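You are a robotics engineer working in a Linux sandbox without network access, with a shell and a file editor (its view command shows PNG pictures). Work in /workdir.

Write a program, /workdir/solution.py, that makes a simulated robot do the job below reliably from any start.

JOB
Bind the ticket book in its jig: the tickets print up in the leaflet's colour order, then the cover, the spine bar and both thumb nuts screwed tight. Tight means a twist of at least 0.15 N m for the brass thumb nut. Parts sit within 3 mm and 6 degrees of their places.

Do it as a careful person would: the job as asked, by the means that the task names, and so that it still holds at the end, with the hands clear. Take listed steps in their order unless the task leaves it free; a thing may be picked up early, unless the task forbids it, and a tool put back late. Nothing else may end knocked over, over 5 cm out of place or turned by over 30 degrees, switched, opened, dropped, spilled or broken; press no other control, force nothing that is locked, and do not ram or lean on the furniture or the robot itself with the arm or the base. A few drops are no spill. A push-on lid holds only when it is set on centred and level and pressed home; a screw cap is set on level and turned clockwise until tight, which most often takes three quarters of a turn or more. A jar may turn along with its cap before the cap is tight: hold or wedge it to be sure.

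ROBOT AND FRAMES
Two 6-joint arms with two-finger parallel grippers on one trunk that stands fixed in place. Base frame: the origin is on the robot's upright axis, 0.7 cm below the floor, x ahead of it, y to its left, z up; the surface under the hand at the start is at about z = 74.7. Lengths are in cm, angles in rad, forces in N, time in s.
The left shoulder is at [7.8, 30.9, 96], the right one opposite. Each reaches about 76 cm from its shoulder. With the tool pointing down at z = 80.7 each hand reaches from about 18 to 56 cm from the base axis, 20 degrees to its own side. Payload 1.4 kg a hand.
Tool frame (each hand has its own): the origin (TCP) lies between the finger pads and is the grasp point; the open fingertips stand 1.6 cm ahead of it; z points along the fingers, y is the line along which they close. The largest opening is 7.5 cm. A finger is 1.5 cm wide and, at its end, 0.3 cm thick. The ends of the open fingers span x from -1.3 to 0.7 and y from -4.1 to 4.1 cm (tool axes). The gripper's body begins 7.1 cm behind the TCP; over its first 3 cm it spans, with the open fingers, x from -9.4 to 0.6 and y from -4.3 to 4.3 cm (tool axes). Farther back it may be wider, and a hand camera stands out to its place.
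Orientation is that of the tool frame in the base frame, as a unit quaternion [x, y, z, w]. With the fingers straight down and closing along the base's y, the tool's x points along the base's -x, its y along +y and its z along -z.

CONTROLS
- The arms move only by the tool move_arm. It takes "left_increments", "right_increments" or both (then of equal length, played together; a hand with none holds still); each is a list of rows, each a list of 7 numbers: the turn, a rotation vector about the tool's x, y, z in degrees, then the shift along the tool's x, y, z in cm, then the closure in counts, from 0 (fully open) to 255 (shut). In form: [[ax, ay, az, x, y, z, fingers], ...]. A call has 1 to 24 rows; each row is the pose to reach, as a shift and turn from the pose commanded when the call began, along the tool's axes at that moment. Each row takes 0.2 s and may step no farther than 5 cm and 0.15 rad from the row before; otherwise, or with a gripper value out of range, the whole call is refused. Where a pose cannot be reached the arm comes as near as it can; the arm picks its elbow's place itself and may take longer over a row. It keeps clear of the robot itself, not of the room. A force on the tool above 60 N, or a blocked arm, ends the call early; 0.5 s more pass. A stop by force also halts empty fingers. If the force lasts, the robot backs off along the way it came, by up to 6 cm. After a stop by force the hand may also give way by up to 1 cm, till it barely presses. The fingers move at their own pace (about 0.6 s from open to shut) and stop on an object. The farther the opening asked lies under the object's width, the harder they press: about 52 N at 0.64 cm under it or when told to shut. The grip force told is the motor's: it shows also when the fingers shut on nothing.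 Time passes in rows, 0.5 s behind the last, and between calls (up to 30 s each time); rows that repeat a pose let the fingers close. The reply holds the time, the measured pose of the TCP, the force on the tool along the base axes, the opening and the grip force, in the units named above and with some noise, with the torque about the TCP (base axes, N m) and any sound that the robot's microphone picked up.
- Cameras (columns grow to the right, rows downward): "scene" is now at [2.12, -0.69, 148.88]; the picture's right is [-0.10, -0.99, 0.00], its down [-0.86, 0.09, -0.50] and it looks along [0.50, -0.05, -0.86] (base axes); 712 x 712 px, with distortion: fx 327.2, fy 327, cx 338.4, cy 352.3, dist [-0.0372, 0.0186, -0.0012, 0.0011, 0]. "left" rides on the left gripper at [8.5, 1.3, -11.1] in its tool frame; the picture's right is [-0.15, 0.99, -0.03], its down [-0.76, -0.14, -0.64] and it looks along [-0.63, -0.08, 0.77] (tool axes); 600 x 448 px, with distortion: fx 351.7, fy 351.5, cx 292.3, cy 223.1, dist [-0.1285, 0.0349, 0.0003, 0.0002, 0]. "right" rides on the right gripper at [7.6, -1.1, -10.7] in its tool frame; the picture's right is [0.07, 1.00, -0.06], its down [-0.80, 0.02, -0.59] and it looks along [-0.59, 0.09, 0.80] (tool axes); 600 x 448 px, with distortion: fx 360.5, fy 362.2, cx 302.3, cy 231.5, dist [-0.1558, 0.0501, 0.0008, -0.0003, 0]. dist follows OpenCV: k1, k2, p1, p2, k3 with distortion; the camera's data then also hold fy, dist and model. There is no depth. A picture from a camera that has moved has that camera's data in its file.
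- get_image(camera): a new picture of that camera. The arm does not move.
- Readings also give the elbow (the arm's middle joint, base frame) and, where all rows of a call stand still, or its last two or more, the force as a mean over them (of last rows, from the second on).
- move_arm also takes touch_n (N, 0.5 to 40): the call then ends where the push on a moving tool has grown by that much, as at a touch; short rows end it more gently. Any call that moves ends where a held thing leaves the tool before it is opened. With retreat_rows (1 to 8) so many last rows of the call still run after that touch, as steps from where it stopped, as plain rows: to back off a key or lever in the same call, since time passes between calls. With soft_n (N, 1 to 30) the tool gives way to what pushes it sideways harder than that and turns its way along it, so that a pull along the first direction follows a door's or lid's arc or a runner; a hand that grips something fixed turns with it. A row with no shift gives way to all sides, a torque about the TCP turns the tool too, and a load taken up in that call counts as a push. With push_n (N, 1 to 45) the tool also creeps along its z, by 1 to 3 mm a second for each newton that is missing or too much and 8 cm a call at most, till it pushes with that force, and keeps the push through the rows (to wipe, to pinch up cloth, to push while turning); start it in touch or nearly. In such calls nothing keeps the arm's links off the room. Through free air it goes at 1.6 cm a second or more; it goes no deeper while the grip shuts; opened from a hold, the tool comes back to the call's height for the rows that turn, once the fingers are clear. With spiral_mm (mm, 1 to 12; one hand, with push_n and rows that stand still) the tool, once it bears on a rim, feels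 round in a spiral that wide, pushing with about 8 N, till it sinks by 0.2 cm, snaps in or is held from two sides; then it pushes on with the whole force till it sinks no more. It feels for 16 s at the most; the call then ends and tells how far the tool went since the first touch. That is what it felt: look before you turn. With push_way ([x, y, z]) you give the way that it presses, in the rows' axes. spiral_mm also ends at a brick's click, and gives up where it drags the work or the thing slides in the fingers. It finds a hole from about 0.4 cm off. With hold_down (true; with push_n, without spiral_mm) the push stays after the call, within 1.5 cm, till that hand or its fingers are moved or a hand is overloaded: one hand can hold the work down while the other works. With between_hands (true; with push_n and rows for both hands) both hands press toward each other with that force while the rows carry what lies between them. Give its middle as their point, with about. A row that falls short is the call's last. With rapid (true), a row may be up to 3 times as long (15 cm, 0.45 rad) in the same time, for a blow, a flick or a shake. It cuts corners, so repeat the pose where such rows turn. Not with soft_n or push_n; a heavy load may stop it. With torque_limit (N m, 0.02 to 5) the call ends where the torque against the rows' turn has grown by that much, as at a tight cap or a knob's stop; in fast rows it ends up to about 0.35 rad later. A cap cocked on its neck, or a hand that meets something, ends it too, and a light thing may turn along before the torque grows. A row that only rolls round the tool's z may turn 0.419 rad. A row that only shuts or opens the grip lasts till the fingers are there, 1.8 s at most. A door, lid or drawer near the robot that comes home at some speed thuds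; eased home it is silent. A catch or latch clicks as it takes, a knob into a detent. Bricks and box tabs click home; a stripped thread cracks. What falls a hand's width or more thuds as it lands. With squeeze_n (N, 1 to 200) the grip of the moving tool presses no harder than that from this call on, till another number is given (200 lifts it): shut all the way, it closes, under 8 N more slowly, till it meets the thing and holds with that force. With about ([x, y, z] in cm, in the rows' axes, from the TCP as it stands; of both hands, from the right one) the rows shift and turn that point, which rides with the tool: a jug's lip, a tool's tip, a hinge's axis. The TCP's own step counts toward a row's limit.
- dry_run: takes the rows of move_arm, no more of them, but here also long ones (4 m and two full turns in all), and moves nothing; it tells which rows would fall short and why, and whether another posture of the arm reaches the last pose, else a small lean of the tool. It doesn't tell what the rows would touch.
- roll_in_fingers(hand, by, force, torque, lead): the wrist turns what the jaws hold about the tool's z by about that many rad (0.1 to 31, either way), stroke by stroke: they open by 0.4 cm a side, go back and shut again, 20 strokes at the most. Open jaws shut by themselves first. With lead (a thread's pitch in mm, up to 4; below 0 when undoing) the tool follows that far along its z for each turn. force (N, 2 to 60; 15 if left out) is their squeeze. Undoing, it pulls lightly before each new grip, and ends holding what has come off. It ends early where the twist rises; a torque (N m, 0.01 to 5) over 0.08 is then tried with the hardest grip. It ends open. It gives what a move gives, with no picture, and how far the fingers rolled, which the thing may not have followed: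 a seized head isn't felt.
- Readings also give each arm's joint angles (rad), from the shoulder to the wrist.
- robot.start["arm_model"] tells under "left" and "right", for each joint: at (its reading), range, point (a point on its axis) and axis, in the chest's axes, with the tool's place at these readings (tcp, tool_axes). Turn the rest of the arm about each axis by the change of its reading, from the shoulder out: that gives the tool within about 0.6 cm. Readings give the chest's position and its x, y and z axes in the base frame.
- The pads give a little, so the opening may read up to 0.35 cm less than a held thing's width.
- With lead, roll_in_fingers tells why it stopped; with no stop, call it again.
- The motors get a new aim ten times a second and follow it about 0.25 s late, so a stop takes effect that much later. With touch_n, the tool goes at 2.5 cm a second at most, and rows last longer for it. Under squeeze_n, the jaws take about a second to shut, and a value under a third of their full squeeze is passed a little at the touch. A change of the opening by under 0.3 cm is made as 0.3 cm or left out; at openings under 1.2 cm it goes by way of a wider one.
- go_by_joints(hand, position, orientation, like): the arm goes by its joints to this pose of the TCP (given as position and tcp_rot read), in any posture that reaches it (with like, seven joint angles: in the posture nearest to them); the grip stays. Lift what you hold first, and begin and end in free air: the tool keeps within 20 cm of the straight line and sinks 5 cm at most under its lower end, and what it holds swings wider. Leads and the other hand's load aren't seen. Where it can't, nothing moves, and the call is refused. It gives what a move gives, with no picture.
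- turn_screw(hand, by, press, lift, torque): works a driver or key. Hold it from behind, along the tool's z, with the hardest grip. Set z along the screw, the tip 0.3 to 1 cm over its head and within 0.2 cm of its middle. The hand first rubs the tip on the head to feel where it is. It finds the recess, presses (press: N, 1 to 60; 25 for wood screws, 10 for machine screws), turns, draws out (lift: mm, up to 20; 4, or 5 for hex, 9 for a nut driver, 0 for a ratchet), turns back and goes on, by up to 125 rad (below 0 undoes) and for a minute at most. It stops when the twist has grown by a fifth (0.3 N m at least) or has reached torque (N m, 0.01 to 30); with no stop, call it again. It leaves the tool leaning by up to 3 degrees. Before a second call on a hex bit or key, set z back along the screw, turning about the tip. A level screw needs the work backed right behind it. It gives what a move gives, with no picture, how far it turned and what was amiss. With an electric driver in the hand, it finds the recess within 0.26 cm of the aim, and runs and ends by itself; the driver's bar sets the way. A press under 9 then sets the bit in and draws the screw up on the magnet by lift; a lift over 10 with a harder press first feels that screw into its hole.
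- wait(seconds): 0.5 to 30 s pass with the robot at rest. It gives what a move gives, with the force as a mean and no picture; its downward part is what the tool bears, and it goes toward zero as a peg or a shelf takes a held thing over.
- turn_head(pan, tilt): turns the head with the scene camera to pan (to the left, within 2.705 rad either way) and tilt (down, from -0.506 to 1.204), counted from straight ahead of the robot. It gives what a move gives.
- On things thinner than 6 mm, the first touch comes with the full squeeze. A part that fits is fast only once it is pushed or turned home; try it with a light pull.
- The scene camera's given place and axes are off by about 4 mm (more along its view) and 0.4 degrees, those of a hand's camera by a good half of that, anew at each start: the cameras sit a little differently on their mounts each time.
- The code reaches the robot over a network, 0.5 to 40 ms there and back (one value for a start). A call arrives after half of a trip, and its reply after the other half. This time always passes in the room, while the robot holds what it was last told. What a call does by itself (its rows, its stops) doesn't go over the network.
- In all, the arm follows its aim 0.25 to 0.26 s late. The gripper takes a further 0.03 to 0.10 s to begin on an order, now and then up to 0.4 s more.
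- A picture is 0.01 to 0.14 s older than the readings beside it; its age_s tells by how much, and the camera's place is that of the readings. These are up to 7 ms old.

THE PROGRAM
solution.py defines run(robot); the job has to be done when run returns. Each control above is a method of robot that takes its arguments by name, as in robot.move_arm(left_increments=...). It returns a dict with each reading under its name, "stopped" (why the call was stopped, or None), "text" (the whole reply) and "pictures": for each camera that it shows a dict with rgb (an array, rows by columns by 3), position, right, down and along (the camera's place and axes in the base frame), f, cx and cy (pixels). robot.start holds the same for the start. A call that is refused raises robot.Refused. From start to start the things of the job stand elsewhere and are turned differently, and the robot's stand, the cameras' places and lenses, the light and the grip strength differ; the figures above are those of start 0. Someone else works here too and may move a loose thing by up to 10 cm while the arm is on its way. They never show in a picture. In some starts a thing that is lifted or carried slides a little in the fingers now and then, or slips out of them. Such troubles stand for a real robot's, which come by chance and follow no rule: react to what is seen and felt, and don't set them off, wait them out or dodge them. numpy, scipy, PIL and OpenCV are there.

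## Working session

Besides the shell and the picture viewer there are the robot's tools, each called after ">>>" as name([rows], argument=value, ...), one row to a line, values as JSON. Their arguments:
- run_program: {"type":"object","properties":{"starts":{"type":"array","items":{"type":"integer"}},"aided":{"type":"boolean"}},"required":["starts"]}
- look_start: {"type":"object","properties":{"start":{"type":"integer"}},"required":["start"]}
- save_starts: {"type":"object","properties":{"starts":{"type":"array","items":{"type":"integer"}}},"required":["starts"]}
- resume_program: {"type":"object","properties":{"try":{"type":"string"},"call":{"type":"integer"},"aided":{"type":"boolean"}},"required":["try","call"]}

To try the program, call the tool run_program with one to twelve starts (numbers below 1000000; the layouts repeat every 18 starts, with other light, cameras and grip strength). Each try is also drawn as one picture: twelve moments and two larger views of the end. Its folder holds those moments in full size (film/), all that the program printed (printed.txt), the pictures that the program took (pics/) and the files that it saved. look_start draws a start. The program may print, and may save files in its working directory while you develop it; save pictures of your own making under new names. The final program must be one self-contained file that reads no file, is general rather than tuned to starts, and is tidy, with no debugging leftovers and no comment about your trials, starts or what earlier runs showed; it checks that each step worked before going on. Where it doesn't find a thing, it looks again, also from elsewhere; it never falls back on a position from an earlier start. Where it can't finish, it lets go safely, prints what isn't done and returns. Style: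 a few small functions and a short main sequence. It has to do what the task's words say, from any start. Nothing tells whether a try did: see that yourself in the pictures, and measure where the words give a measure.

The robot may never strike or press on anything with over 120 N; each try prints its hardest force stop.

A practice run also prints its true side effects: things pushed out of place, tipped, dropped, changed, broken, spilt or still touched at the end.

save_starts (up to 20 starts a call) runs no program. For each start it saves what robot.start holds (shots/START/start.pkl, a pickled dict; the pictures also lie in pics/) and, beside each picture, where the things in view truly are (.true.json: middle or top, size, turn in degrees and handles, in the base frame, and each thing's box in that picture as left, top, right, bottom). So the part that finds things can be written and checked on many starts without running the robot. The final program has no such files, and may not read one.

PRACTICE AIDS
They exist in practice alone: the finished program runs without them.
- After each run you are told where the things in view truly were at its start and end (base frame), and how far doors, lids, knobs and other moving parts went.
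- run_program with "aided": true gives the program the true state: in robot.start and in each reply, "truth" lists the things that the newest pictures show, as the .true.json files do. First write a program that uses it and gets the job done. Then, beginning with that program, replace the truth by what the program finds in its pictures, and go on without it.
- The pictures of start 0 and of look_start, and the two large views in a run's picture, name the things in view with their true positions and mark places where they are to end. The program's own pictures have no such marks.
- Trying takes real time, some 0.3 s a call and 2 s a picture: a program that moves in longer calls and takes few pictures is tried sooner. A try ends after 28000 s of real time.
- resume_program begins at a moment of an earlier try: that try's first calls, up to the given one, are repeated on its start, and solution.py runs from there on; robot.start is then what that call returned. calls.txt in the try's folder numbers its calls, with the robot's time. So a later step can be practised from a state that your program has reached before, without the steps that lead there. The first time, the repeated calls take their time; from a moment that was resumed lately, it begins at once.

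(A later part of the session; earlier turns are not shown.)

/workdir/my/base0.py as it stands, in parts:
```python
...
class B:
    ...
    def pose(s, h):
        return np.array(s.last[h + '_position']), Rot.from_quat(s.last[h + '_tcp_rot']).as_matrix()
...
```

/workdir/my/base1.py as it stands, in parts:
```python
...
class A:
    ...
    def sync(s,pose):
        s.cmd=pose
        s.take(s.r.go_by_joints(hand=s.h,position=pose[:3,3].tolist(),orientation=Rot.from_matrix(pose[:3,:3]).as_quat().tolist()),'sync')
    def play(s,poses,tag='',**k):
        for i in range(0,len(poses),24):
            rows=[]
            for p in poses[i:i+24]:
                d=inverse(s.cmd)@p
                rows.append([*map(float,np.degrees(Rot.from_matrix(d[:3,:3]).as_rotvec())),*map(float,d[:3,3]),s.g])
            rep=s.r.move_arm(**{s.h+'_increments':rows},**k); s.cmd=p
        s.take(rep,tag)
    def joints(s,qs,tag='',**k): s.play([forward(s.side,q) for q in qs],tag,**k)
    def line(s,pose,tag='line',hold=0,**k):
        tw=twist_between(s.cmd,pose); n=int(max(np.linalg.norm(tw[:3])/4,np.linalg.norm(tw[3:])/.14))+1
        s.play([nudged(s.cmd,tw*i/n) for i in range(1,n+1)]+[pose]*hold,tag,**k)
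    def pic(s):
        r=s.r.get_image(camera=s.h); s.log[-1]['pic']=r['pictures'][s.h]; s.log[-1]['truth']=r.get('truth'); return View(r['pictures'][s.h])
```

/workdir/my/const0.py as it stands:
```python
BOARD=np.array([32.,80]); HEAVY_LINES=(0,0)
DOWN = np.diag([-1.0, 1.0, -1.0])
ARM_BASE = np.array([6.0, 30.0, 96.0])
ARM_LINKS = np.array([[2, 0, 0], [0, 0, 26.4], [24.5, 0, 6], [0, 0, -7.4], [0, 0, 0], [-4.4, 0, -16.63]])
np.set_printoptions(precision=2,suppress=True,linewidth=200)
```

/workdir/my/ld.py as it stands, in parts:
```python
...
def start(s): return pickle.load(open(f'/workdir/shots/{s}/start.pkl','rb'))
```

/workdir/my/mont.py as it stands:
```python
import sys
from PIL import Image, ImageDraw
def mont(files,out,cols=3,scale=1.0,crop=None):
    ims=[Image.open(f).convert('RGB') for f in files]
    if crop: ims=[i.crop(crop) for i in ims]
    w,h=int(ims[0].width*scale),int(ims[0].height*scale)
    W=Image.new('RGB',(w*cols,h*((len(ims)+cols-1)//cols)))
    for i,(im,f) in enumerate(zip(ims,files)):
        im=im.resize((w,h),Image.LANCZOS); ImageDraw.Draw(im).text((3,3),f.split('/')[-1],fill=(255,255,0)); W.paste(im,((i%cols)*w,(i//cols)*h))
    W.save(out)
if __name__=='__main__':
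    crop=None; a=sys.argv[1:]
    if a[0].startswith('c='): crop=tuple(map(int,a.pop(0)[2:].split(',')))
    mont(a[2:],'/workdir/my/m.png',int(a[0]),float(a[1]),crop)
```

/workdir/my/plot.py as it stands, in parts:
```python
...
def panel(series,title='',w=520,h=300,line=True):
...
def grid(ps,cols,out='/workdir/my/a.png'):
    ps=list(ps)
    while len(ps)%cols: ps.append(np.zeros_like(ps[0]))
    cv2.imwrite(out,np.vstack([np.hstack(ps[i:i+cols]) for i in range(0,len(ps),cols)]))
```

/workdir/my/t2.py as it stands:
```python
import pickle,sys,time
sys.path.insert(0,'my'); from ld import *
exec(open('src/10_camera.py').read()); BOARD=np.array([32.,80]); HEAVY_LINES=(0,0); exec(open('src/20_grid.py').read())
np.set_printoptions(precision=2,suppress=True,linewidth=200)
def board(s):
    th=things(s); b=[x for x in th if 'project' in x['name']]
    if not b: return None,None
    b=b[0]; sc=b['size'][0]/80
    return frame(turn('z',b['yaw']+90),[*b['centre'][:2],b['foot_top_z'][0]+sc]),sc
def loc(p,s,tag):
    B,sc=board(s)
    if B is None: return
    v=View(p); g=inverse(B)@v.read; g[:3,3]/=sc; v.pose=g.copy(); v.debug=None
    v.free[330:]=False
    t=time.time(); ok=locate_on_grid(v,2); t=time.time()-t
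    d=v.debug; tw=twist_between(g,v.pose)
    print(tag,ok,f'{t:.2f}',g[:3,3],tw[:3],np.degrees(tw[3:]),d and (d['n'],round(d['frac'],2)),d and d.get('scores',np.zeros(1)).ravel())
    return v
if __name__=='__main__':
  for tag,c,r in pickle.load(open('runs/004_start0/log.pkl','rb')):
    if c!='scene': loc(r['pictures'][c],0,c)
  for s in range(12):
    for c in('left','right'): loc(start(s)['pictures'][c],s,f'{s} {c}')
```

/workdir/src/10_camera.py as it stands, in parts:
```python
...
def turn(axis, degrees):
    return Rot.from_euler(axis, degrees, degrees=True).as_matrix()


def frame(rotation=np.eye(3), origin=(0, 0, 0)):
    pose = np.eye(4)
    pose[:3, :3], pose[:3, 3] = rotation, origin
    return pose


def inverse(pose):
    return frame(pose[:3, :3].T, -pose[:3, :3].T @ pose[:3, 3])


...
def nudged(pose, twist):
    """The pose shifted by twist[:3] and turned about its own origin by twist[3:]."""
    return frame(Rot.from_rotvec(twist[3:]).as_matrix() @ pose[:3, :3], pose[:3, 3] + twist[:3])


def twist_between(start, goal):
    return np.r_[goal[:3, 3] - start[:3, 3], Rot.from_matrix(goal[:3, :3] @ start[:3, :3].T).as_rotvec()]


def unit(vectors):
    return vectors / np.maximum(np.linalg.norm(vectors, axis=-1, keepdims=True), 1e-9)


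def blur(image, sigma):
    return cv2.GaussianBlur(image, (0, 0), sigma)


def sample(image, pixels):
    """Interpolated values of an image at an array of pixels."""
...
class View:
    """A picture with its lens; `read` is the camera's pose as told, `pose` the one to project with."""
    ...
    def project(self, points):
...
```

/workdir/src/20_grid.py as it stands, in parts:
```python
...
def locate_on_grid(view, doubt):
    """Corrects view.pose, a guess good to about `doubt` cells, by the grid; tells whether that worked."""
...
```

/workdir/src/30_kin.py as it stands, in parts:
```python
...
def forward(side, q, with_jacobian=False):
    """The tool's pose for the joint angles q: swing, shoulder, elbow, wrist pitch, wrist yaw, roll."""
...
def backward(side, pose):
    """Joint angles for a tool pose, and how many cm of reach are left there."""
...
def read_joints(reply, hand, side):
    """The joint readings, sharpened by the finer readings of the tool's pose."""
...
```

>>> run_program(starts=[0])

```text
start 0: the program ran to its end; ended at 177 s after 169 calls; force stops 0; side effects: none; picture: runs/006_start0/film.png
truly, at the start (base frame, cm): red gift ticket middle [34.9, -36.6, 76.4], turned 72.0 degrees; orange gift ticket middle [44.8, 21.0, 76.4], turned 87.0 degrees; yellow gift ticket middle [44.7, 7.4, 76.4], turned 78.0 degrees; green gift ticket middle [46.4, -22.2, 76.4], turned -84.0 degrees; blue gift ticket middle [33.7, 20.9, 76.4], turned -103.0 degrees; purple gift ticket middle [34.5, 7.6, 76.4], turned -100.0 degrees; pink gift ticket middle [34.6, -21.9, 76.4], turned -86.0 degrees; ticket book cover middle [46.4, -36.2, 76.4], turned -114.0 degrees; spine bar middle [31.4, -4.8, 76.0], turned 36.0 degrees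; brass thumb nut middle [27.6, -29.9, 76.1], turned 155.0 degrees; brass thumb nut middle [25.7, 14.0, 76.1], turned 69.0 degrees; grey project board middle [38.6, -7.5, 75.8], turned -89.0 degrees; ticket book back middle [43.2, -7.4, 77.9], turned -89.0 degrees; pack of backing boards middle [51.1, 63.6, 75.5], turned -11.0 degrees; ticket book leaflet middle [67.4, -7.3, 87.9], turned -91.0 degrees
truly, at the end (base frame, cm): orange gift ticket middle [44.8, 21.0, 76.4], turned 87.0 degrees; yellow gift ticket middle [44.7, 7.4, 76.4], turned 78.0 degrees; green gift ticket middle [46.4, -22.2, 76.4], turned -84.0 degrees; blue gift ticket middle [33.7, 20.9, 76.4], turned -103.0 degrees; purple gift ticket middle [34.5, 7.6, 76.4], turned -100.0 degrees; pink gift ticket middle [34.6, -21.9, 76.4], turned -86.0 degrees; spine bar middle [31.4, -4.8, 76.0], turned 36.0 degrees; brass thumb nut middle [27.6, -29.9, 76.1], turned 155.0 degrees; brass thumb nut middle [25.7, 14.0, 76.1], turned 69.0 degrees; ticket book back middle [43.2, -7.4, 77.9], turned -89.0 degrees; grey project board middle [38.6, -7.5, 75.8], turned -89.0 degrees; ticket book leaflet middle [67.4, -7.3, 87.9], turned -91.0 degrees; pack of backing boards middle [51.1, 63.6, 75.5], turned -11.0 degrees
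```

```bash
cd /workdir; cat > my/t5.py <<'E'
import sys; sys.path.insert(0,'my')
from t2 import *; from plot import *
exec(open('my/const0.py').read());exec(open('src/30_kin.py').read())
L=pickle.load(open('runs/006_start0/log.pkl','rb'))
ps=[]
for j in (3,4,1):
    c=np.array([l['cmd'] for l in L if l['tag']==f'ramp{j}']);q=np.array([l['q'] for l in L if l['tag']==f'ramp{j}'])
    ps.append(panel([((c[:,j]-c[0,j])*1e3,(q[:,k]-c[0,k])*1e3) for k in range(6)],f'j{j} q vs cmd'))
B,sc=board(0); C=None
for l in L:
    if 'pic' in l:
        v=View(l['pic']); g=inverse(B)@v.read; g[:3,3]/=sc; v.pose=g; v.free[330:]=False
        assert locate_on_grid(v,2)
        p=v.pose.copy(); p[:3,3]*=sc; T,J=forward(-1,l['q'],True)
        if C is None: C=inverse(T)@v.read
        tw=twist_between(forward(-1,l['cmd']),B@p@inverse(C))
        print(l['tag'],tw[:3],np.degrees(tw[3:]),np.round((l['q']-l['cmd'])*1e3,1))
grid(ps,3)
E
python3 my/t5.py
```

```text
fast [-0.52 -0.45 -0.1 ] [ 1.83  3.61 -4.05] [  6.3   0.9 -13.5   6.9  11.  -14.3]
fast [-0.45 -0.59 -0.  ] [ 1.84  3.62 -3.01] [ 3.5 -3.4 -9.7  7.7 10.9  4.6]
fast [-0.53 -0.6  -0.12] [ 1.75  3.76 -3.96] [  3.9   0.5 -11.    7.8  10.6 -10.1]
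fast [-0.36 -0.8  -0.08] [ 1.78  3.72 -4.08] [  0.8   0.9 -13.6   9.4  10.9  -7.7]
fast [-0.39 -0.71  0.03] [ 1.81  3.64 -4.08] [  1.2  -1.8 -14.2  11.4  10.1  -8.9]
fast [-0.42 -0.71  0.16] [ 1.91  3.51 -3.69] [ 1.4 -7.6 -8.3  7.9 11.1 -3.8]
fast [-0.12 -0.76  0.33] [ 2.11  3.25 -3.69] [ -2.   -5.5 -19.2  11.7  11.5   0.1]
fast [-0.37 -0.7   0.01] [ 1.89  3.47 -4.04] [  2.4  -3.3 -10.2   5.1  10.3  -9.1]
slow [-0.26 -0.96 -0.13] [ 1.76  3.69 -3.41] [-1.9 -1.3 -8.   5.7 10.6  7.3]
slow [-0.26 -0.62  0.17] [ 2.06  3.26 -3.38] [  1.1  -5.8 -12.6   6.2  10.3   1.3]
slow [-0.29 -0.66  0.27] [ 1.98  3.25 -4.1 ] [  1.9  -6.8 -14.4   9.5   8.4  -9.9]
slow [-0.09 -0.88  0.35] [ 2.11  3.08 -4.38] [ -1.5  -8.7 -14.6   7.2   9.5  -9.6]
slow [-0.18 -0.88  0.38] [ 2.08  3.11 -4.46] [ -1.6 -11.2 -10.9   6.3   9.7 -10.4]
slow [-0.34 -0.66  0.39] [ 2.1   3.09 -4.05] [  1.1 -13.4  -7.1   5.    9.4  -9.9]
slow [-0.13 -0.77  0.44] [ 2.1  3.1 -4. ] [ -0.6  -9.1 -17.9  11.1   9.4  -4.2]
slow [-0.05 -0.66  0.82] [ 2.52  2.51 -4.23] [ -0.5 -20.4 -12.5   4.9   9.7  -9.2]
```

View /workdir/my/a.png

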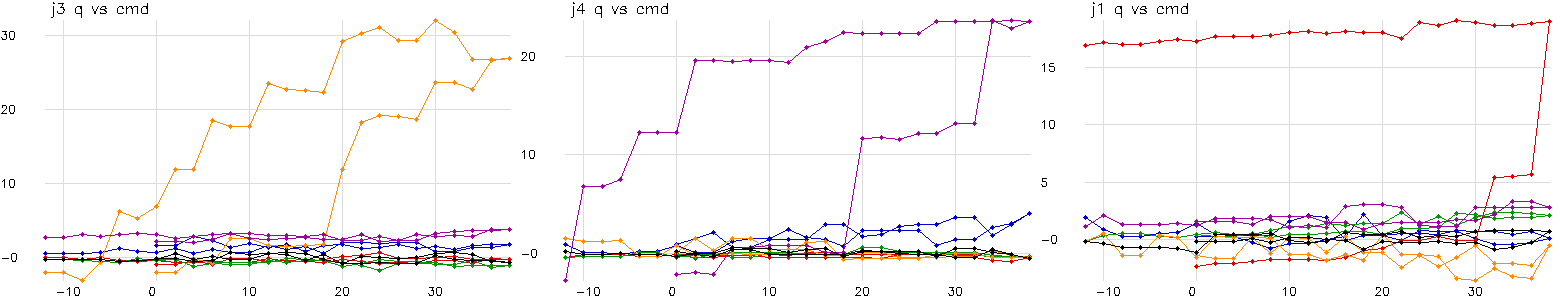

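```bash
cd /workdir; cat src/10_camera.py my/const0.py src/20_grid.py src/30_kin.py my/base1.py > solution.py; cat >> solution.py <<'E'
def run(robot):
    log=[]; a=A(robot,'right',log)
    P=frame(turn('z',90)@DOWN,[45,-12,84])
    a.sync(P); a.play([P]*3)
    q0=backward(-1,P)[0]
    rng=np.random.default_rng(0)
    for tag,amp in (('wrist',[0,0,0,.05,.05,.05]),('big',[.03,.05,.05,0,0,0])):
        a.joints([a.q]*2,'n')
        for i in range(90):
            sg=np.where(abs(a.q-q0)>.015,-np.sign(a.q-q0),rng.choice([-1,1],6))
            A_=sg*rng.uniform(.15,1,6)*amp; q=a.q.copy()
            a.joints([q,q+A_,q],tag); log[-1].update(A=A_,dq=a.q-q)
    pickle.dump(log,open('log.pkl','wb'))
E
```

```text
(no output)
```

>>> run_program(starts=[0,2])

```text
start 0: the program ran to its end; ended at 213 s after 184 calls; force stops 0; side effects: none; picture: runs/007_start0/film.png
truly, at the start (base frame, cm): red gift ticket middle [34.9, -36.6, 76.4], turned 72.0 degrees; orange gift ticket middle [44.8, 21.0, 76.4], turned 87.0 degrees; yellow gift ticket middle [44.7, 7.4, 76.4], turned 78.0 degrees; green gift ticket middle [46.4, -22.2, 76.4], turned -84.0 degrees; blue gift ticket middle [33.7, 20.9, 76.4], turned -103.0 degrees; purple gift ticket middle [34.5, 7.6, 76.4], turned -100.0 degrees; pink gift ticket middle [34.6, -21.9, 76.4], turned -86.0 degrees; ticket book cover middle [46.4, -36.2, 76.4], turned -114.0 degrees; spine bar middle [31.4, -4.8, 76.0], turned 36.0 degrees; brass thumb nut middle [27.6, -29.9, 76.1], turned 155.0 degrees; brass thumb nut middle [25.7, 14.0, 76.1], turned 69.0 degrees; grey project board middle [38.6, -7.5, 75.8], turned -89.0 degrees; ticket book back middle [43.2, -7.4, 77.9], turned -89.0 degrees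; pack of backing boards middle [51.1, 63.6, 75.5], turned -11.0 degrees; ticket book leaflet middle [67.4, -7.3, 87.9], turned -91.0 degrees
truly, at the end (base frame, cm): red gift ticket middle [34.9, -36.6, 76.4], turned 72.0 degrees; orange gift ticket middle [44.8, 21.0, 76.4], turned 87.0 degrees; yellow gift ticket middle [44.7, 7.4, 76.4], turned 78.0 degrees; green gift ticket middle [46.4, -22.2, 76.4], turned -84.0 degrees; blue gift ticket middle [33.7, 20.9, 76.4], turned -103.0 degrees; purple gift ticket middle [34.5, 7.6, 76.4], turned -100.0 degrees; pink gift ticket middle [34.6, -21.9, 76.4], turned -86.0 degrees; spine bar middle [31.4, -4.8, 76.0], turned 36.0 degrees; brass thumb nut middle [27.6, -29.9, 76.1], turned 155.0 degrees; brass thumb nut middle [25.7, 14.0, 76.1], turned 69.0 degrees; ticket book back middle [43.2, -7.4, 77.9], turned -89.0 degrees; grey project board middle [38.6, -7.5, 75.8], turned -89.0 degrees; ticket book leaflet middle [67.4, -7.3, 87.9], turned -91.0 degrees; pack of backing boards middle [51.1, 63.6, 75.5], turned -11.0 degrees

start 2: the program ran to its end; ended at 209 s after 184 calls; force stops 0; side effects: none; picture: runs/007_start2/film.png
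truly, at the start (base frame, cm): red gift ticket middle [38.2, -22.6, 76.5], turned -90.0 degrees; orange gift ticket middle [39.1, -8.7, 76.5], turned 88.0 degrees; yellow gift ticket middle [54.1, 20.4, 76.5], turned 91.0 degrees; green gift ticket middle [50.7, -9.9, 76.5], turned -102.0 degrees; blue gift ticket middle [48.9, -23.6, 76.5], turned 99.0 degrees; purple gift ticket middle [43.9, 36.7, 76.5], turned -115.0 degrees; pink gift ticket middle [55.6, 35.5, 76.5], turned -102.0 degrees; ticket book cover middle [42.6, 21.9, 76.5], turned -89.0 degrees; spine bar middle [55.6, -11.3, 76.0], turned 76.0 degrees; brass thumb nut middle [39.3, 39.7, 76.1], turned 95.0 degrees; brass thumb nut middle [29.3, -28.6, 76.1], turned 120.0 degrees; grey project board middle [45.2, 6.2, 75.9], turned -96.0 degrees; ticket book back middle [50.0, 5.7, 78.0], turned -96.0 degrees
truly, at the end (base frame, cm): red gift ticket middle [38.2, -22.6, 76.5], turned -90.0 degrees; orange gift ticket middle [39.1, -8.7, 76.5], turned 88.0 degrees; yellow gift ticket middle [54.1, 20.4, 76.5], turned 91.0 degrees; green gift ticket middle [50.7, -9.9, 76.5], turned -102.0 degrees; blue gift ticket middle [48.9, -23.6, 76.5], turned 99.0 degrees; purple gift ticket middle [43.9, 36.7, 76.5], turned -115.0 degrees; pink gift ticket middle [55.6, 35.5, 76.5], turned -102.0 degrees; ticket book cover middle [42.6, 21.9, 76.5], turned -89.0 degrees; spine bar middle [55.6, -11.3, 76.0], turned 76.0 degrees; brass thumb nut middle [39.3, 39.7, 76.1], turned 95.0 degrees; brass thumb nut middle [29.3, -28.6, 76.1], turned 120.0 degrees; ticket book back middle [50.0, 5.7, 78.0], turned -96.0 degrees; grey project board middle [45.2, 6.2, 75.9], turned -96.0 degrees; ticket book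 leaflet middle [76.1, 13.2, 87.9], turned -93.0 degrees
```

```bash
cd /workdir; cat > my/t6.py <<'E'
import sys,pickle,glob; sys.path.insert(0,'my')
from plot import *
ps=[]
Ls=[pickle.load(open(f,'rb')) for f in sorted(glob.glob('runs/*/log.pkl'))[-2:]]
for j in range(6):
    S=[]
    for L in Ls:
        l=[x for x in L if x['tag']==('wrist' if j>2 else 'big')]
        S.append((np.array([x['A'][j] for x in l])*1e3,np.array([x['dq'][j] for x in l])*1e3))
    ps.append(panel(S,f'j{j} dq vs pulse',line=False))
grid(ps,3)
E
python3 my/t6.py
```

```text
(no output)
```

View /workdir/my/a.png

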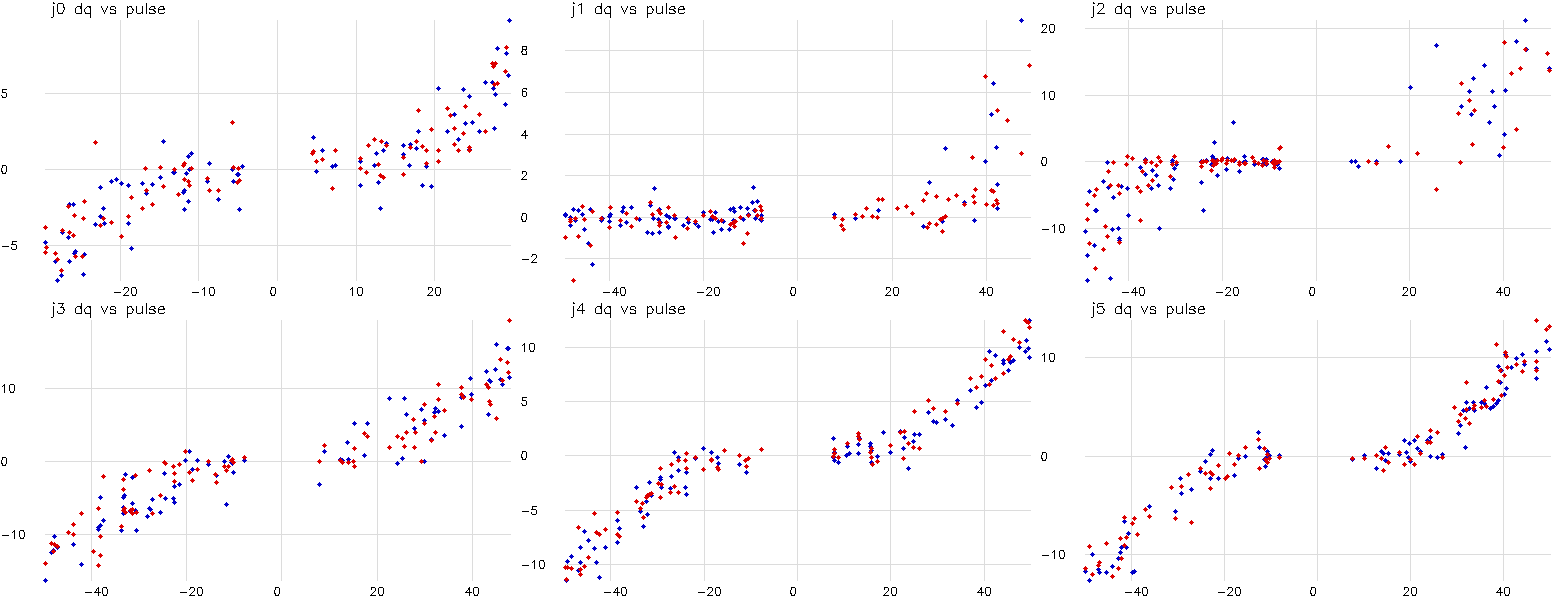

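```bash
cd /workdir
cat src/10_camera.py my/const0.py src/20_grid.py src/30_kin.py my/base1.py > solution.py; cat >> solution.py <<'E'
def run(robot):
    log=[]; R=A(robot,'right',log); L=A(robot,'left',log)
    T=robot.start['truth']; c=np.mean([t['centre'] for t in T if 'gift' in t['name'] or 'cover' in t['name']],0)
    rng=np.random.default_rng(1)
    home=lambda a: frame(DOWN,[26,a.side*42,96])
    for a in (R,L): a.sync(home(a))
    for a in (R,L):
        n=0
        while n<14:
            P=frame(turn('z',rng.uniform(-100,100))@turn('y',rng.uniform(-25,25))@turn('x',rng.uniform(-8,8))@DOWN,[c[0]+rng.uniform(-12,8),c[1]+a.side*rng.uniform(-3,30),rng.uniform(85,92)])
            q,left=backward(a.side,P)
            if left<.5 or abs(q[5])>1.95 or q[3]>-.1: continue
            n+=1
            q0=backward(a.side,a.cmd)[0]; m=int(abs(q-q0).sum()/.09)+1
            a.joints([q0+(q-q0)*i/m for i in range(1,m+1)]+[q]*2,'cal'); a.pic()
        a.line(home(a))
    log.append(dict(tag='scene',scene=robot.get_image(camera='scene')['pictures']['scene']))
    R.line(frame(DOWN,[33,-10,91])); R.g=140; R.play([R.cmd]*4,'own'); R.pic()
    L.line(frame(turn('z',-90)@turn('y',-60)@DOWN,[33,2,91]),hold=2); L.pic()
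    pickle.dump(log,open('log.pkl','wb'))
E
```

```text
(no output)
```

>>> run_program(starts=[0,2,7], aided=true)

```text
start 0: the program ran to its end; ended at 235 s after 92 calls; force stops 0; side effects: none; picture: runs/008_start0/film.png
truly, at the start (base frame, cm): red gift ticket middle [34.9, -36.6, 76.4], turned 72.0 degrees; orange gift ticket middle [44.8, 21.0, 76.4], turned 87.0 degrees; yellow gift ticket middle [44.7, 7.4, 76.4], turned 78.0 degrees; green gift ticket middle [46.4, -22.2, 76.4], turned -84.0 degrees; blue gift ticket middle [33.7, 20.9, 76.4], turned -103.0 degrees; purple gift ticket middle [34.5, 7.6, 76.4], turned -100.0 degrees; pink gift ticket middle [34.6, -21.9, 76.4], turned -86.0 degrees; ticket book cover middle [46.4, -36.2, 76.4], turned -114.0 degrees; spine bar middle [31.4, -4.8, 76.0], turned 36.0 degrees; brass thumb nut middle [27.6, -29.9, 76.1], turned 155.0 degrees; brass thumb nut middle [25.7, 14.0, 76.1], turned 69.0 degrees; grey project board middle [38.6, -7.5, 75.8], turned -89.0 degrees; ticket book back middle [43.2, -7.4, 77.9], turned -89.0 degrees; pack of backing boards middle [51.1, 63.6, 75.5], turned -11.0 degrees; ticket book leaflet middle [67.4, -7.3, 87.9], turned -91.0 degrees
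truly, at the end (base frame, cm): red gift ticket middle [34.9, -36.6, 76.4], turned 72.0 degrees; orange gift ticket middle [44.8, 21.0, 76.4], turned 87.0 degrees; yellow gift ticket middle [44.7, 7.4, 76.4], turned 78.0 degrees; green gift ticket middle [46.4, -22.2, 76.4], turned -84.0 degrees; blue gift ticket middle [33.7, 20.9, 76.4], turned -103.0 degrees; purple gift ticket middle [34.5, 7.6, 76.4], turned -100.0 degrees; pink gift ticket middle [34.6, -21.9, 76.4], turned -86.0 degrees; ticket book cover middle [46.4, -36.2, 76.4], turned -114.0 degrees; spine bar middle [31.4, -4.8, 76.0], turned 36.0 degrees; brass thumb nut middle [27.6, -29.9, 76.1], turned 155.0 degrees; brass thumb nut middle [25.7, 14.0, 76.1], turned 69.0 degrees; grey project board middle [38.6, -7.5, 75.8], turned -89.0 degrees; ticket book back middle [43.2, -7.4, 77.9], turned -89.0 degrees; ticket book leaflet middle [67.4, -7.3, 87.9], turned -91.0 degrees

start 2: the program ran to its end; ended at 201 s after 83 calls; force stops 0; side effects: none; picture: runs/008_start2/film.png
truly, at the start (base frame, cm): red gift ticket middle [38.2, -22.6, 76.5], turned -90.0 degrees; orange gift ticket middle [39.1, -8.7, 76.5], turned 88.0 degrees; yellow gift ticket middle [54.1, 20.4, 76.5], turned 91.0 degrees; green gift ticket middle [50.7, -9.9, 76.5], turned -102.0 degrees; blue gift ticket middle [48.9, -23.6, 76.5], turned 99.0 degrees; purple gift ticket middle [43.9, 36.7, 76.5], turned -115.0 degrees; pink gift ticket middle [55.6, 35.5, 76.5], turned -102.0 degrees; ticket book cover middle [42.6, 21.9, 76.5], turned -89.0 degrees; spine bar middle [55.6, -11.3, 76.0], turned 76.0 degrees; brass thumb nut middle [39.3, 39.7, 76.1], turned 95.0 degrees; brass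 thumb nut middle [29.3, -28.6, 76.1], turned 120.0 degrees; grey project board middle [45.2, 6.2, 75.9], turned -96.0 degrees; ticket book back middle [50.0, 5.7, 78.0], turned -96.0 degrees
truly, at the end (base frame, cm): red gift ticket middle [38.2, -22.6, 76.5], turned -90.0 degrees; orange gift ticket middle [39.1, -8.7, 76.5], turned 88.0 degrees; yellow gift ticket middle [54.1, 20.4, 76.5], turned 91.0 degrees; green gift ticket middle [50.7, -9.9, 76.5], turned -102.0 degrees; blue gift ticket middle [48.9, -23.6, 76.5], turned 99.0 degrees; pink gift ticket middle [55.6, 35.5, 76.5], turned -102.0 degrees; ticket book cover middle [42.6, 21.9, 76.5], turned -89.0 degrees; spine bar middle [55.6, -11.3, 76.0], turned 76.0 degrees; brass thumb nut middle [39.3, 39.7, 76.1], turned 95.0 degrees; brass thumb nut middle [29.3, -28.6, 76.1], turned 120.0 degrees; grey project board middle [45.2, 6.2, 75.9], turned -96.0 degrees; ticket book back middle [50.0, 5.7, 78.0], turned -96.0 degrees; ticket book leaflet middle [76.1, 13.2, 87.9], turned -93.0 degrees

start 7: the program ran to its end; ended at 224 s after 90 calls; force stops 0; side effects: none; picture: runs/008_start7/film.png
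truly, at the start (base frame, cm): red gift ticket middle [42.5, -3.6, 74.8], turned 126.0 degrees; orange gift ticket middle [43.7, -18.5, 74.8], turned 104.0 degrees; yellow gift ticket middle [41.2, 25.8, 74.8], turned -66.0 degrees; green gift ticket middle [54.4, -3.9, 74.8], turned 95.0 degrees; blue gift ticket middle [55.1, -17.6, 74.8], turned -91.0 degrees; purple gift ticket middle [40.7, 39.9, 74.8], turned 98.0 degrees; pink gift ticket middle [51.8, 40.8, 74.8], turned 108.0 degrees; ticket book cover middle [52.6, 27.2, 74.9], turned 111.0 degrees; spine bar middle [60.3, 21.9, 74.4], turned -86.0 degrees; brass thumb nut middle [33.3, -12.4, 74.5], turned -58.0 degrees; brass thumb nut middle [61.0, 9.1, 74.5], turned -82.0 degrees; grey project board middle [46.4, 11.3, 74.2], turned -87.0 degrees; ticket book back middle [51.1, 11.5, 76.3], turned -87.0 degrees
truly, at the end (base frame, cm): red gift ticket middle [42.5, -3.6, 74.8], turned 126.0 degrees; orange gift ticket middle [43.7, -18.5, 74.8], turned 104.0 degrees; yellow gift ticket middle [41.2, 25.8, 74.8], turned -66.0 degrees; green gift ticket middle [54.4, -3.9, 74.8], turned 95.0 degrees; blue gift ticket middle [55.1, -17.6, 74.8], turned -91.0 degrees; purple gift ticket middle [40.7, 39.9, 74.8], turned 98.0 degrees; ticket book cover middle [52.6, 27.2, 74.9], turned 111.0 degrees; spine bar middle [60.3, 21.9, 74.4], turned -86.0 degrees; brass thumb nut middle [33.3, -12.4, 74.5], turned -58.0 degrees; brass thumb nut middle [61.0, 9.1, 74.5], turned -82.0 degrees; grey project board middle [46.4, 11.3, 74.2], turned -87.0 degrees; ticket book back middle [51.1, 11.5, 76.3], turned -87.0 degrees
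```

```bash
cd /workdir; cat > my/t7.py <<'E'
import sys; sys.path.insert(0,'my')
from t2 import *; from plot import *
exec(open('my/const0.py').read());exec(open('src/30_kin.py').read())
out={}
for s in (0,2,7):
    L=pickle.load(open(f'runs/008_start{s}/log.pkl','rb')); B,sc=board(s); obs=[]
    for l in L:
        if l['tag']!='cal': continue
        side=1 if l['hand']=='left' else -1
        v=View(l['pic']); g=inverse(B)@v.read; g[:3,3]/=sc; v.pose=g; v.free[330:]=False; v.debug=None
        ok=locate_on_grid(v,2)
        if not ok: print('fail',s,v.debug and v.debug['frac']); continue
        C=inverse(forward(side,l['q']))@v.read
        obs.append((side,l['q'],C,v.pose))
    out[s]=obs
    def res(x,flex,mount):
        Bx=frame(turn('z',x[3]),x[:3]); r=[]
        for side,q,C,P in obs:
            k=5+(side>0)*12; T,J=forward(side,q,True)
            d=x[k:k+6]+flex*np.r_[0,x[29:32],0,0]*-J[2]/30
            G=inverse(Bx)@forward(side,q+d)@nudged(C,mount*x[k+6:k+12]); p=P.copy(); p[:3,3]*=x[4]
            r.append(twist_between(G,p)/[.1,.1,.1,.003,.003,.003])
        return np.r_[np.ravel(r),x[5:29]/np.tile([.04]*6+[.2]*3+[.004]*3,2),x[29:]/.03]
    x0=np.r_[B[:3,3],np.degrees(np.arctan2(B[1,0],B[0,0])),sc,np.zeros(27)]
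    for flex,mount in ((0,0),(0,1),(1,1)):
        f=least_squares(res,x0,args=(flex,mount)); r=f.fun[:len(obs)*6].reshape(-1,6)
        print(s,flex,mount,'d',f.x[:4]-x0[:4],round(f.x[4]/sc,4),'rms',r.std(0),np.round(f.x[29:]*1e3))
    print(np.round(f.x[5:11]*1e3),f.x[11:14],np.round(f.x[17:23]*1e3),f.x[23:26])
E
python3 my/t7.py; python3 my/mont.py 2 1.5 $(ls runs/008_start0/pics/*_right.png | tail -1) $(ls runs/008_start0/pics/*_left.png | tail -1)
```

```text
0 0 0 d [-0.12 -0.33  0.38 -1.37] 0.9976 rms [1.27 1.43 0.92 1.55 1.28 1.22] [0. 0. 0.]
0 0 1 d [-0.23 -0.32  0.54 -1.41] 0.9929 rms [0.89 1.02 1.02 1.36 1.1  1.17] [0. 0. 0.]
0 1 1 d [-0.32 -0.33  0.87 -1.46] 0.9929 rms [0.86 0.9  0.84 1.27 0.77 1.14] [ 12. -13.  31.]
[-41. -27.  16.  40.  50. -47.] [-0.02 -0.12 -0.25] [-19. -31.   5.  -5.   8.  25.] [-0.19 -0.06  0.08]
2 0 0 d [-0.67  0.22 -0.01  0.46] 1.0004 rms [0.84 1.16 1.   1.58 1.21 1.44] [0. 0. 0.]
2 0 1 d [-0.53  0.05 -0.1   0.33] 1.0045 rms [0.62 0.86 0.84 1.43 0.92 1.41] [0. 0. 0.]
2 1 1 d [-0.5   0.06 -0.12  0.31] 1.0057 rms [0.58 0.85 0.79 1.18 0.67 1.39] [ 2. -3. 27.]
[ 3. -6. 16.  4. -9. 34.] [0.09 0.09 0.11] [ 7. -3.  4. 23. -3. 10.] [0.18 0.09 0.02]
fail 7 0.486782720825274
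fail 7 0.4546360917248255
7 0 0 d [-0.67  1.13  0.12  1.34] 1.0033 rms [1.43 1.98 0.91 1.28 1.49 1.59] [0. 0. 0.]
7 0 1 d [-0.64  1.05  0.08  1.14] 1.0079 rms [1.18 1.53 1.   1.3  1.24 1.58] [0. 0. 0.]
7 1 1 d [-0.71  1.    0.19  1.16] 1.0067 rms [1.19 1.53 0.96 1.22 0.88 1.58] [ 5. 11. 16.]
[ 19. -20.   4. -16.  -6. -73.] [-0.13  0.06  0.12] [ 24.   2. -27.  71.   5. -61.] [ 0.15  0.02 -0.15]
```

View /workdir/my/m.png

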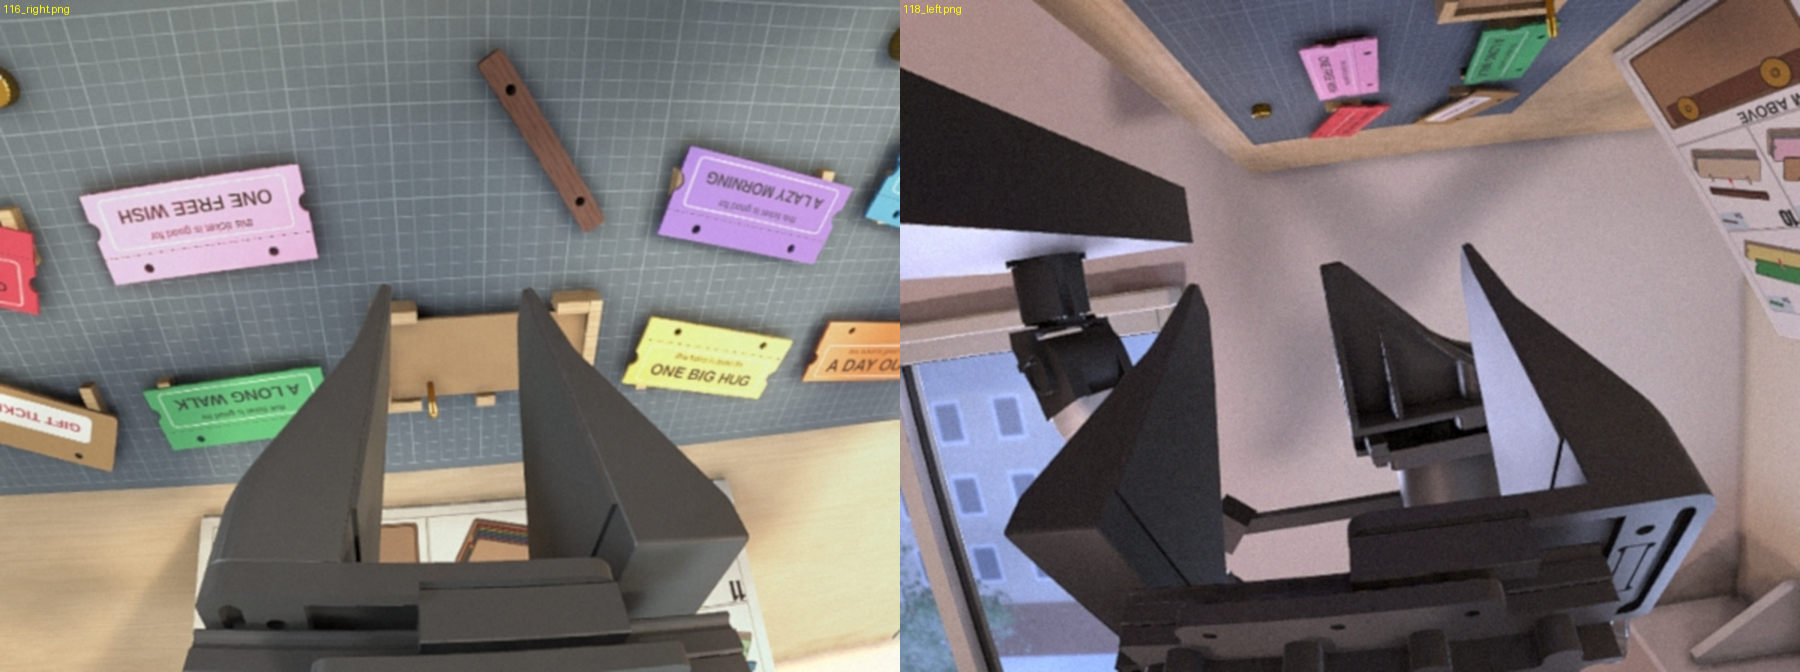

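```bash
cd /workdir; cat > my/t8.py <<'E'
import sys; sys.path.insert(0,'my')
from t2 import *; from plot import *
exec(open('my/const0.py').read());exec(open('src/30_kin.py').read())
ims=[]
for s in (0,2):
    L=pickle.load(open(f'runs/008_start{s}/log.pkl','rb'))
    for l in L[-3:]:
        if 'pic' not in l: continue
        side=1 if l['hand']=='left' else -1
        v=View(l['pic']); v.pose=inverse(forward(side,l['q']))@v.read; print(l['w'],v.pose[:3,3])
        for sg in (-1,1):
            k=36; xs,zs=np.meshgrid(np.arange(-9,2,1/k),np.arange(-8,3,1/k))
            P=np.stack([xs,np.full_like(xs,sg*l['w']/2),zs],-1)
            im=cv2.remap(v.rgb,v.project(P).astype('f4'),None,cv2.INTER_CUBIC); im=(255*(im/255)**.6).astype('u1')
            for x in range(-9,2):
                for z in range(-8,3): cv2.circle(im,((x+9)*k,(z+8)*k),3 if x==0==z else 1,(255,0,0),-1)
            ims.append(im[...,::-1])
grid(ims,4)
E
python3 my/t8.py
```

```text
3.43 [  7.55  -1.16 -10.67]
7.49 [  8.45   1.3  -11.27]
3.4 [  8.54  -1.25 -10.85]
7.51 [  8.01   0.52 -11.25]
```

View /workdir/my/a.png

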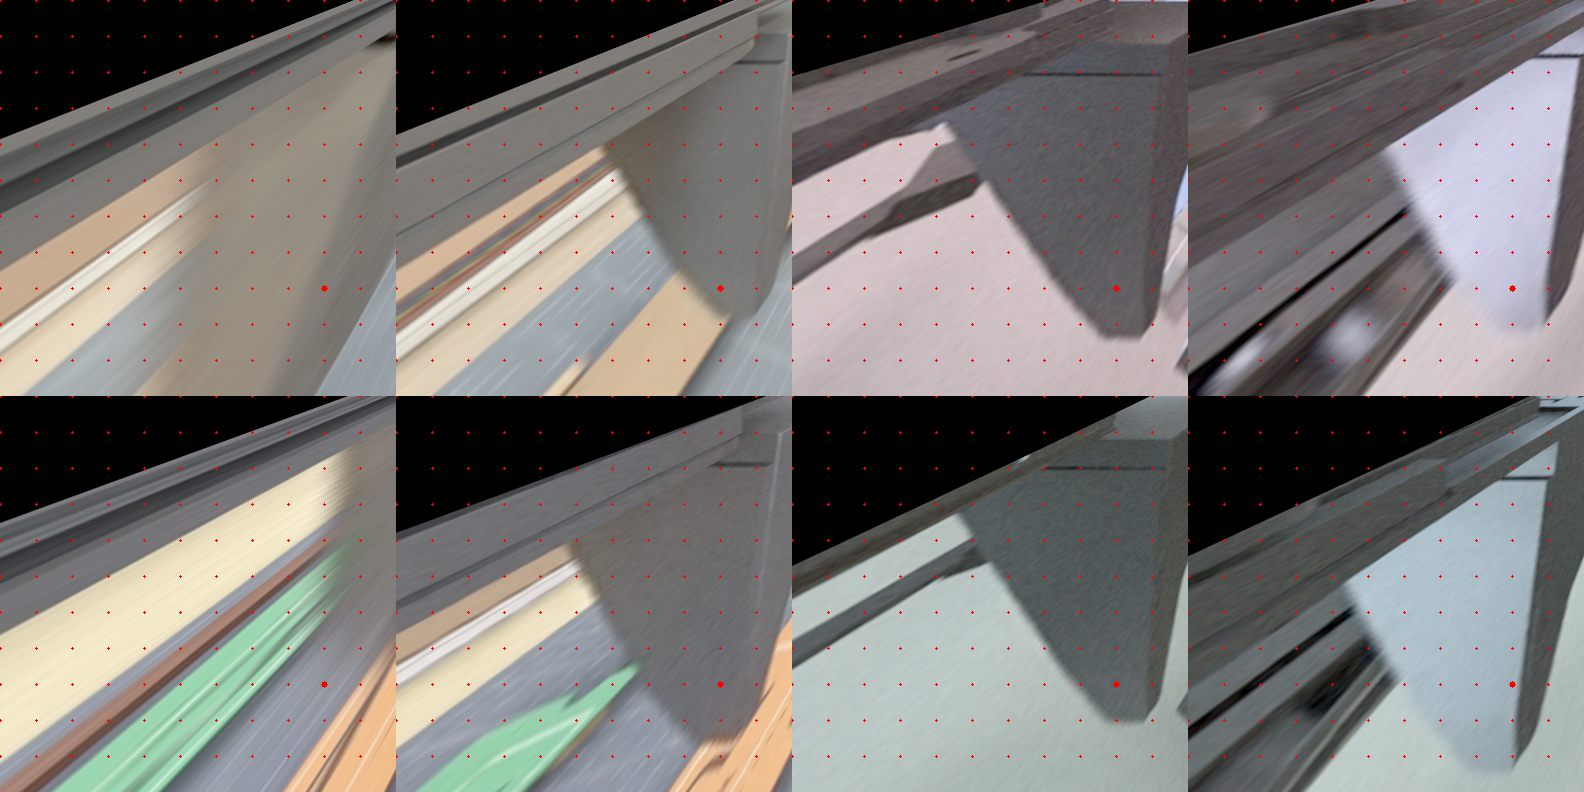

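```bash
cd /workdir; cat > my/t9.py <<'E'
import sys,os; sys.path.insert(0,'my')
from t2 import *; from plot import *
from scipy.optimize import minimize
exec(open('my/const0.py').read());exec(open('src/30_kin.py').read())
def poly(p): return np.array([[p[0],0,-3.5],[p[1],0,0],[p[2],0,p[8]],[p[3],0,p[8]],[p[3],p[4],p[8]],[.6,p[5],0],[.6,p[6],-2],[.6,p[7],-5]])
cnt=[24,8,2,2,8,12,24]
def pts(p,w):
    V=poly(p); P=[];T=[]
    for sg in (1,-1):
        W=(V+[0,w/2,0])*[1,sg,1]
        for a,b,n in zip(W,W[1:],cnt):
            P.append(a+(b-a)*((np.arange(n)+.5)/n)[:,None]); T.append(np.tile(unit(b-a),(n,1)))
    return np.vstack(P),np.vstack(T)
p=np.array([-4.6,-1.9,-.6,.5,.3,.55,1.0,2.2,1.6])
D=[]
for s in sorted(map(int,os.listdir('shots'))):
    st=start(s)
    for h,side in(('left',1),('right',-1)):
        v=View(st['pictures'][h]); v.pose=inverse(forward(side,read_joints(st,h,side)))@v.read
        D.append([v,st[h+'_grip_width'],np.zeros(3),blur(v.rgb.astype('f4'),.6)])
def score(d,p,shifts):
    v,w,_,im=d; P,T=pts(p,7.5)
    px=v.project(P+shifts[:,None]); t=unit(v.project(P+T*.01)-v.project(P)); n=np.c_[-t[:,1],t[:,0]]
    g=np.linalg.norm(sample(im,px+n)-sample(im,px-n),axis=-1)
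    return np.sqrt(g).mean(1)
def search(d,p,r):
    g=np.stack(np.meshgrid(*[np.linspace(-1,1,9)]*3),-1).reshape(-1,3)
    for k in r:
        c=d[2]+g*k; sc=score(d,p,c); d[2]=c[sc.argmax()]
    return sc.max()
for it in range(4):
    if it<2:
        for d in D: d[2]=np.zeros(3)
    S=[search(d,p,(.4,.15,.05) if it<2 else (.1,.03)) for d in D]
    M=np.array([d[2] for d in D]); print(np.mean(S),np.median(M,0),M.std(0),p)
    if it==3: break
    m=np.median(M,0)
    for d in D: d[2]=d[2]-m*[1,0,1]
    p=minimize(lambda p:-np.mean([score(d,p,d[2][None])[0] for d in D[::2]+D[1::6]]),p+np.r_[[m[0]]*4,0,0,0,0,m[2]],method='Nelder-Mead',options=dict(maxfev=500)).x
ims=[]
for d in D[:12]:
    im=cv2.resize(d[0].rgb[140:340,100:500],None,fx=1.3,fy=1.3)
    for q in d[0].project(pts(p,7.5)[0]+d[2]): cv2.circle(im,tuple(np.round((q-[100,140]+.5)*1.3-.5).astype(int)),0,(255,0,0),-1)
    ims.append(im[...,::-1])
grid(ims,3)
E
python3 my/t9.py
```

```text
7.529648280582849 [ 0.1  -0.04 -0.14] [0.21 0.12 0.26] [-4.6  -1.9  -0.6   0.5   0.3   0.55  1.    2.2   1.6 ]
8.95874457013106 [ 0.01 -0.03 -0.01] [0.21 0.12 0.26] [-4.08 -1.88 -0.56  0.54  0.3   0.46  1.02  2.29  1.49]
8.970841122319548 [ 0.   -0.03  0.  ] [0.21 0.12 0.26] [-4.06 -1.86 -0.52  0.54  0.31  0.47  1.03  2.31  1.5 ]
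8.972227058944371 [ 0.   -0.03 -0.  ] [0.21 0.13 0.26] [-4.06 -1.86 -0.53  0.54  0.31  0.47  1.02  2.3   1.5 ]
```

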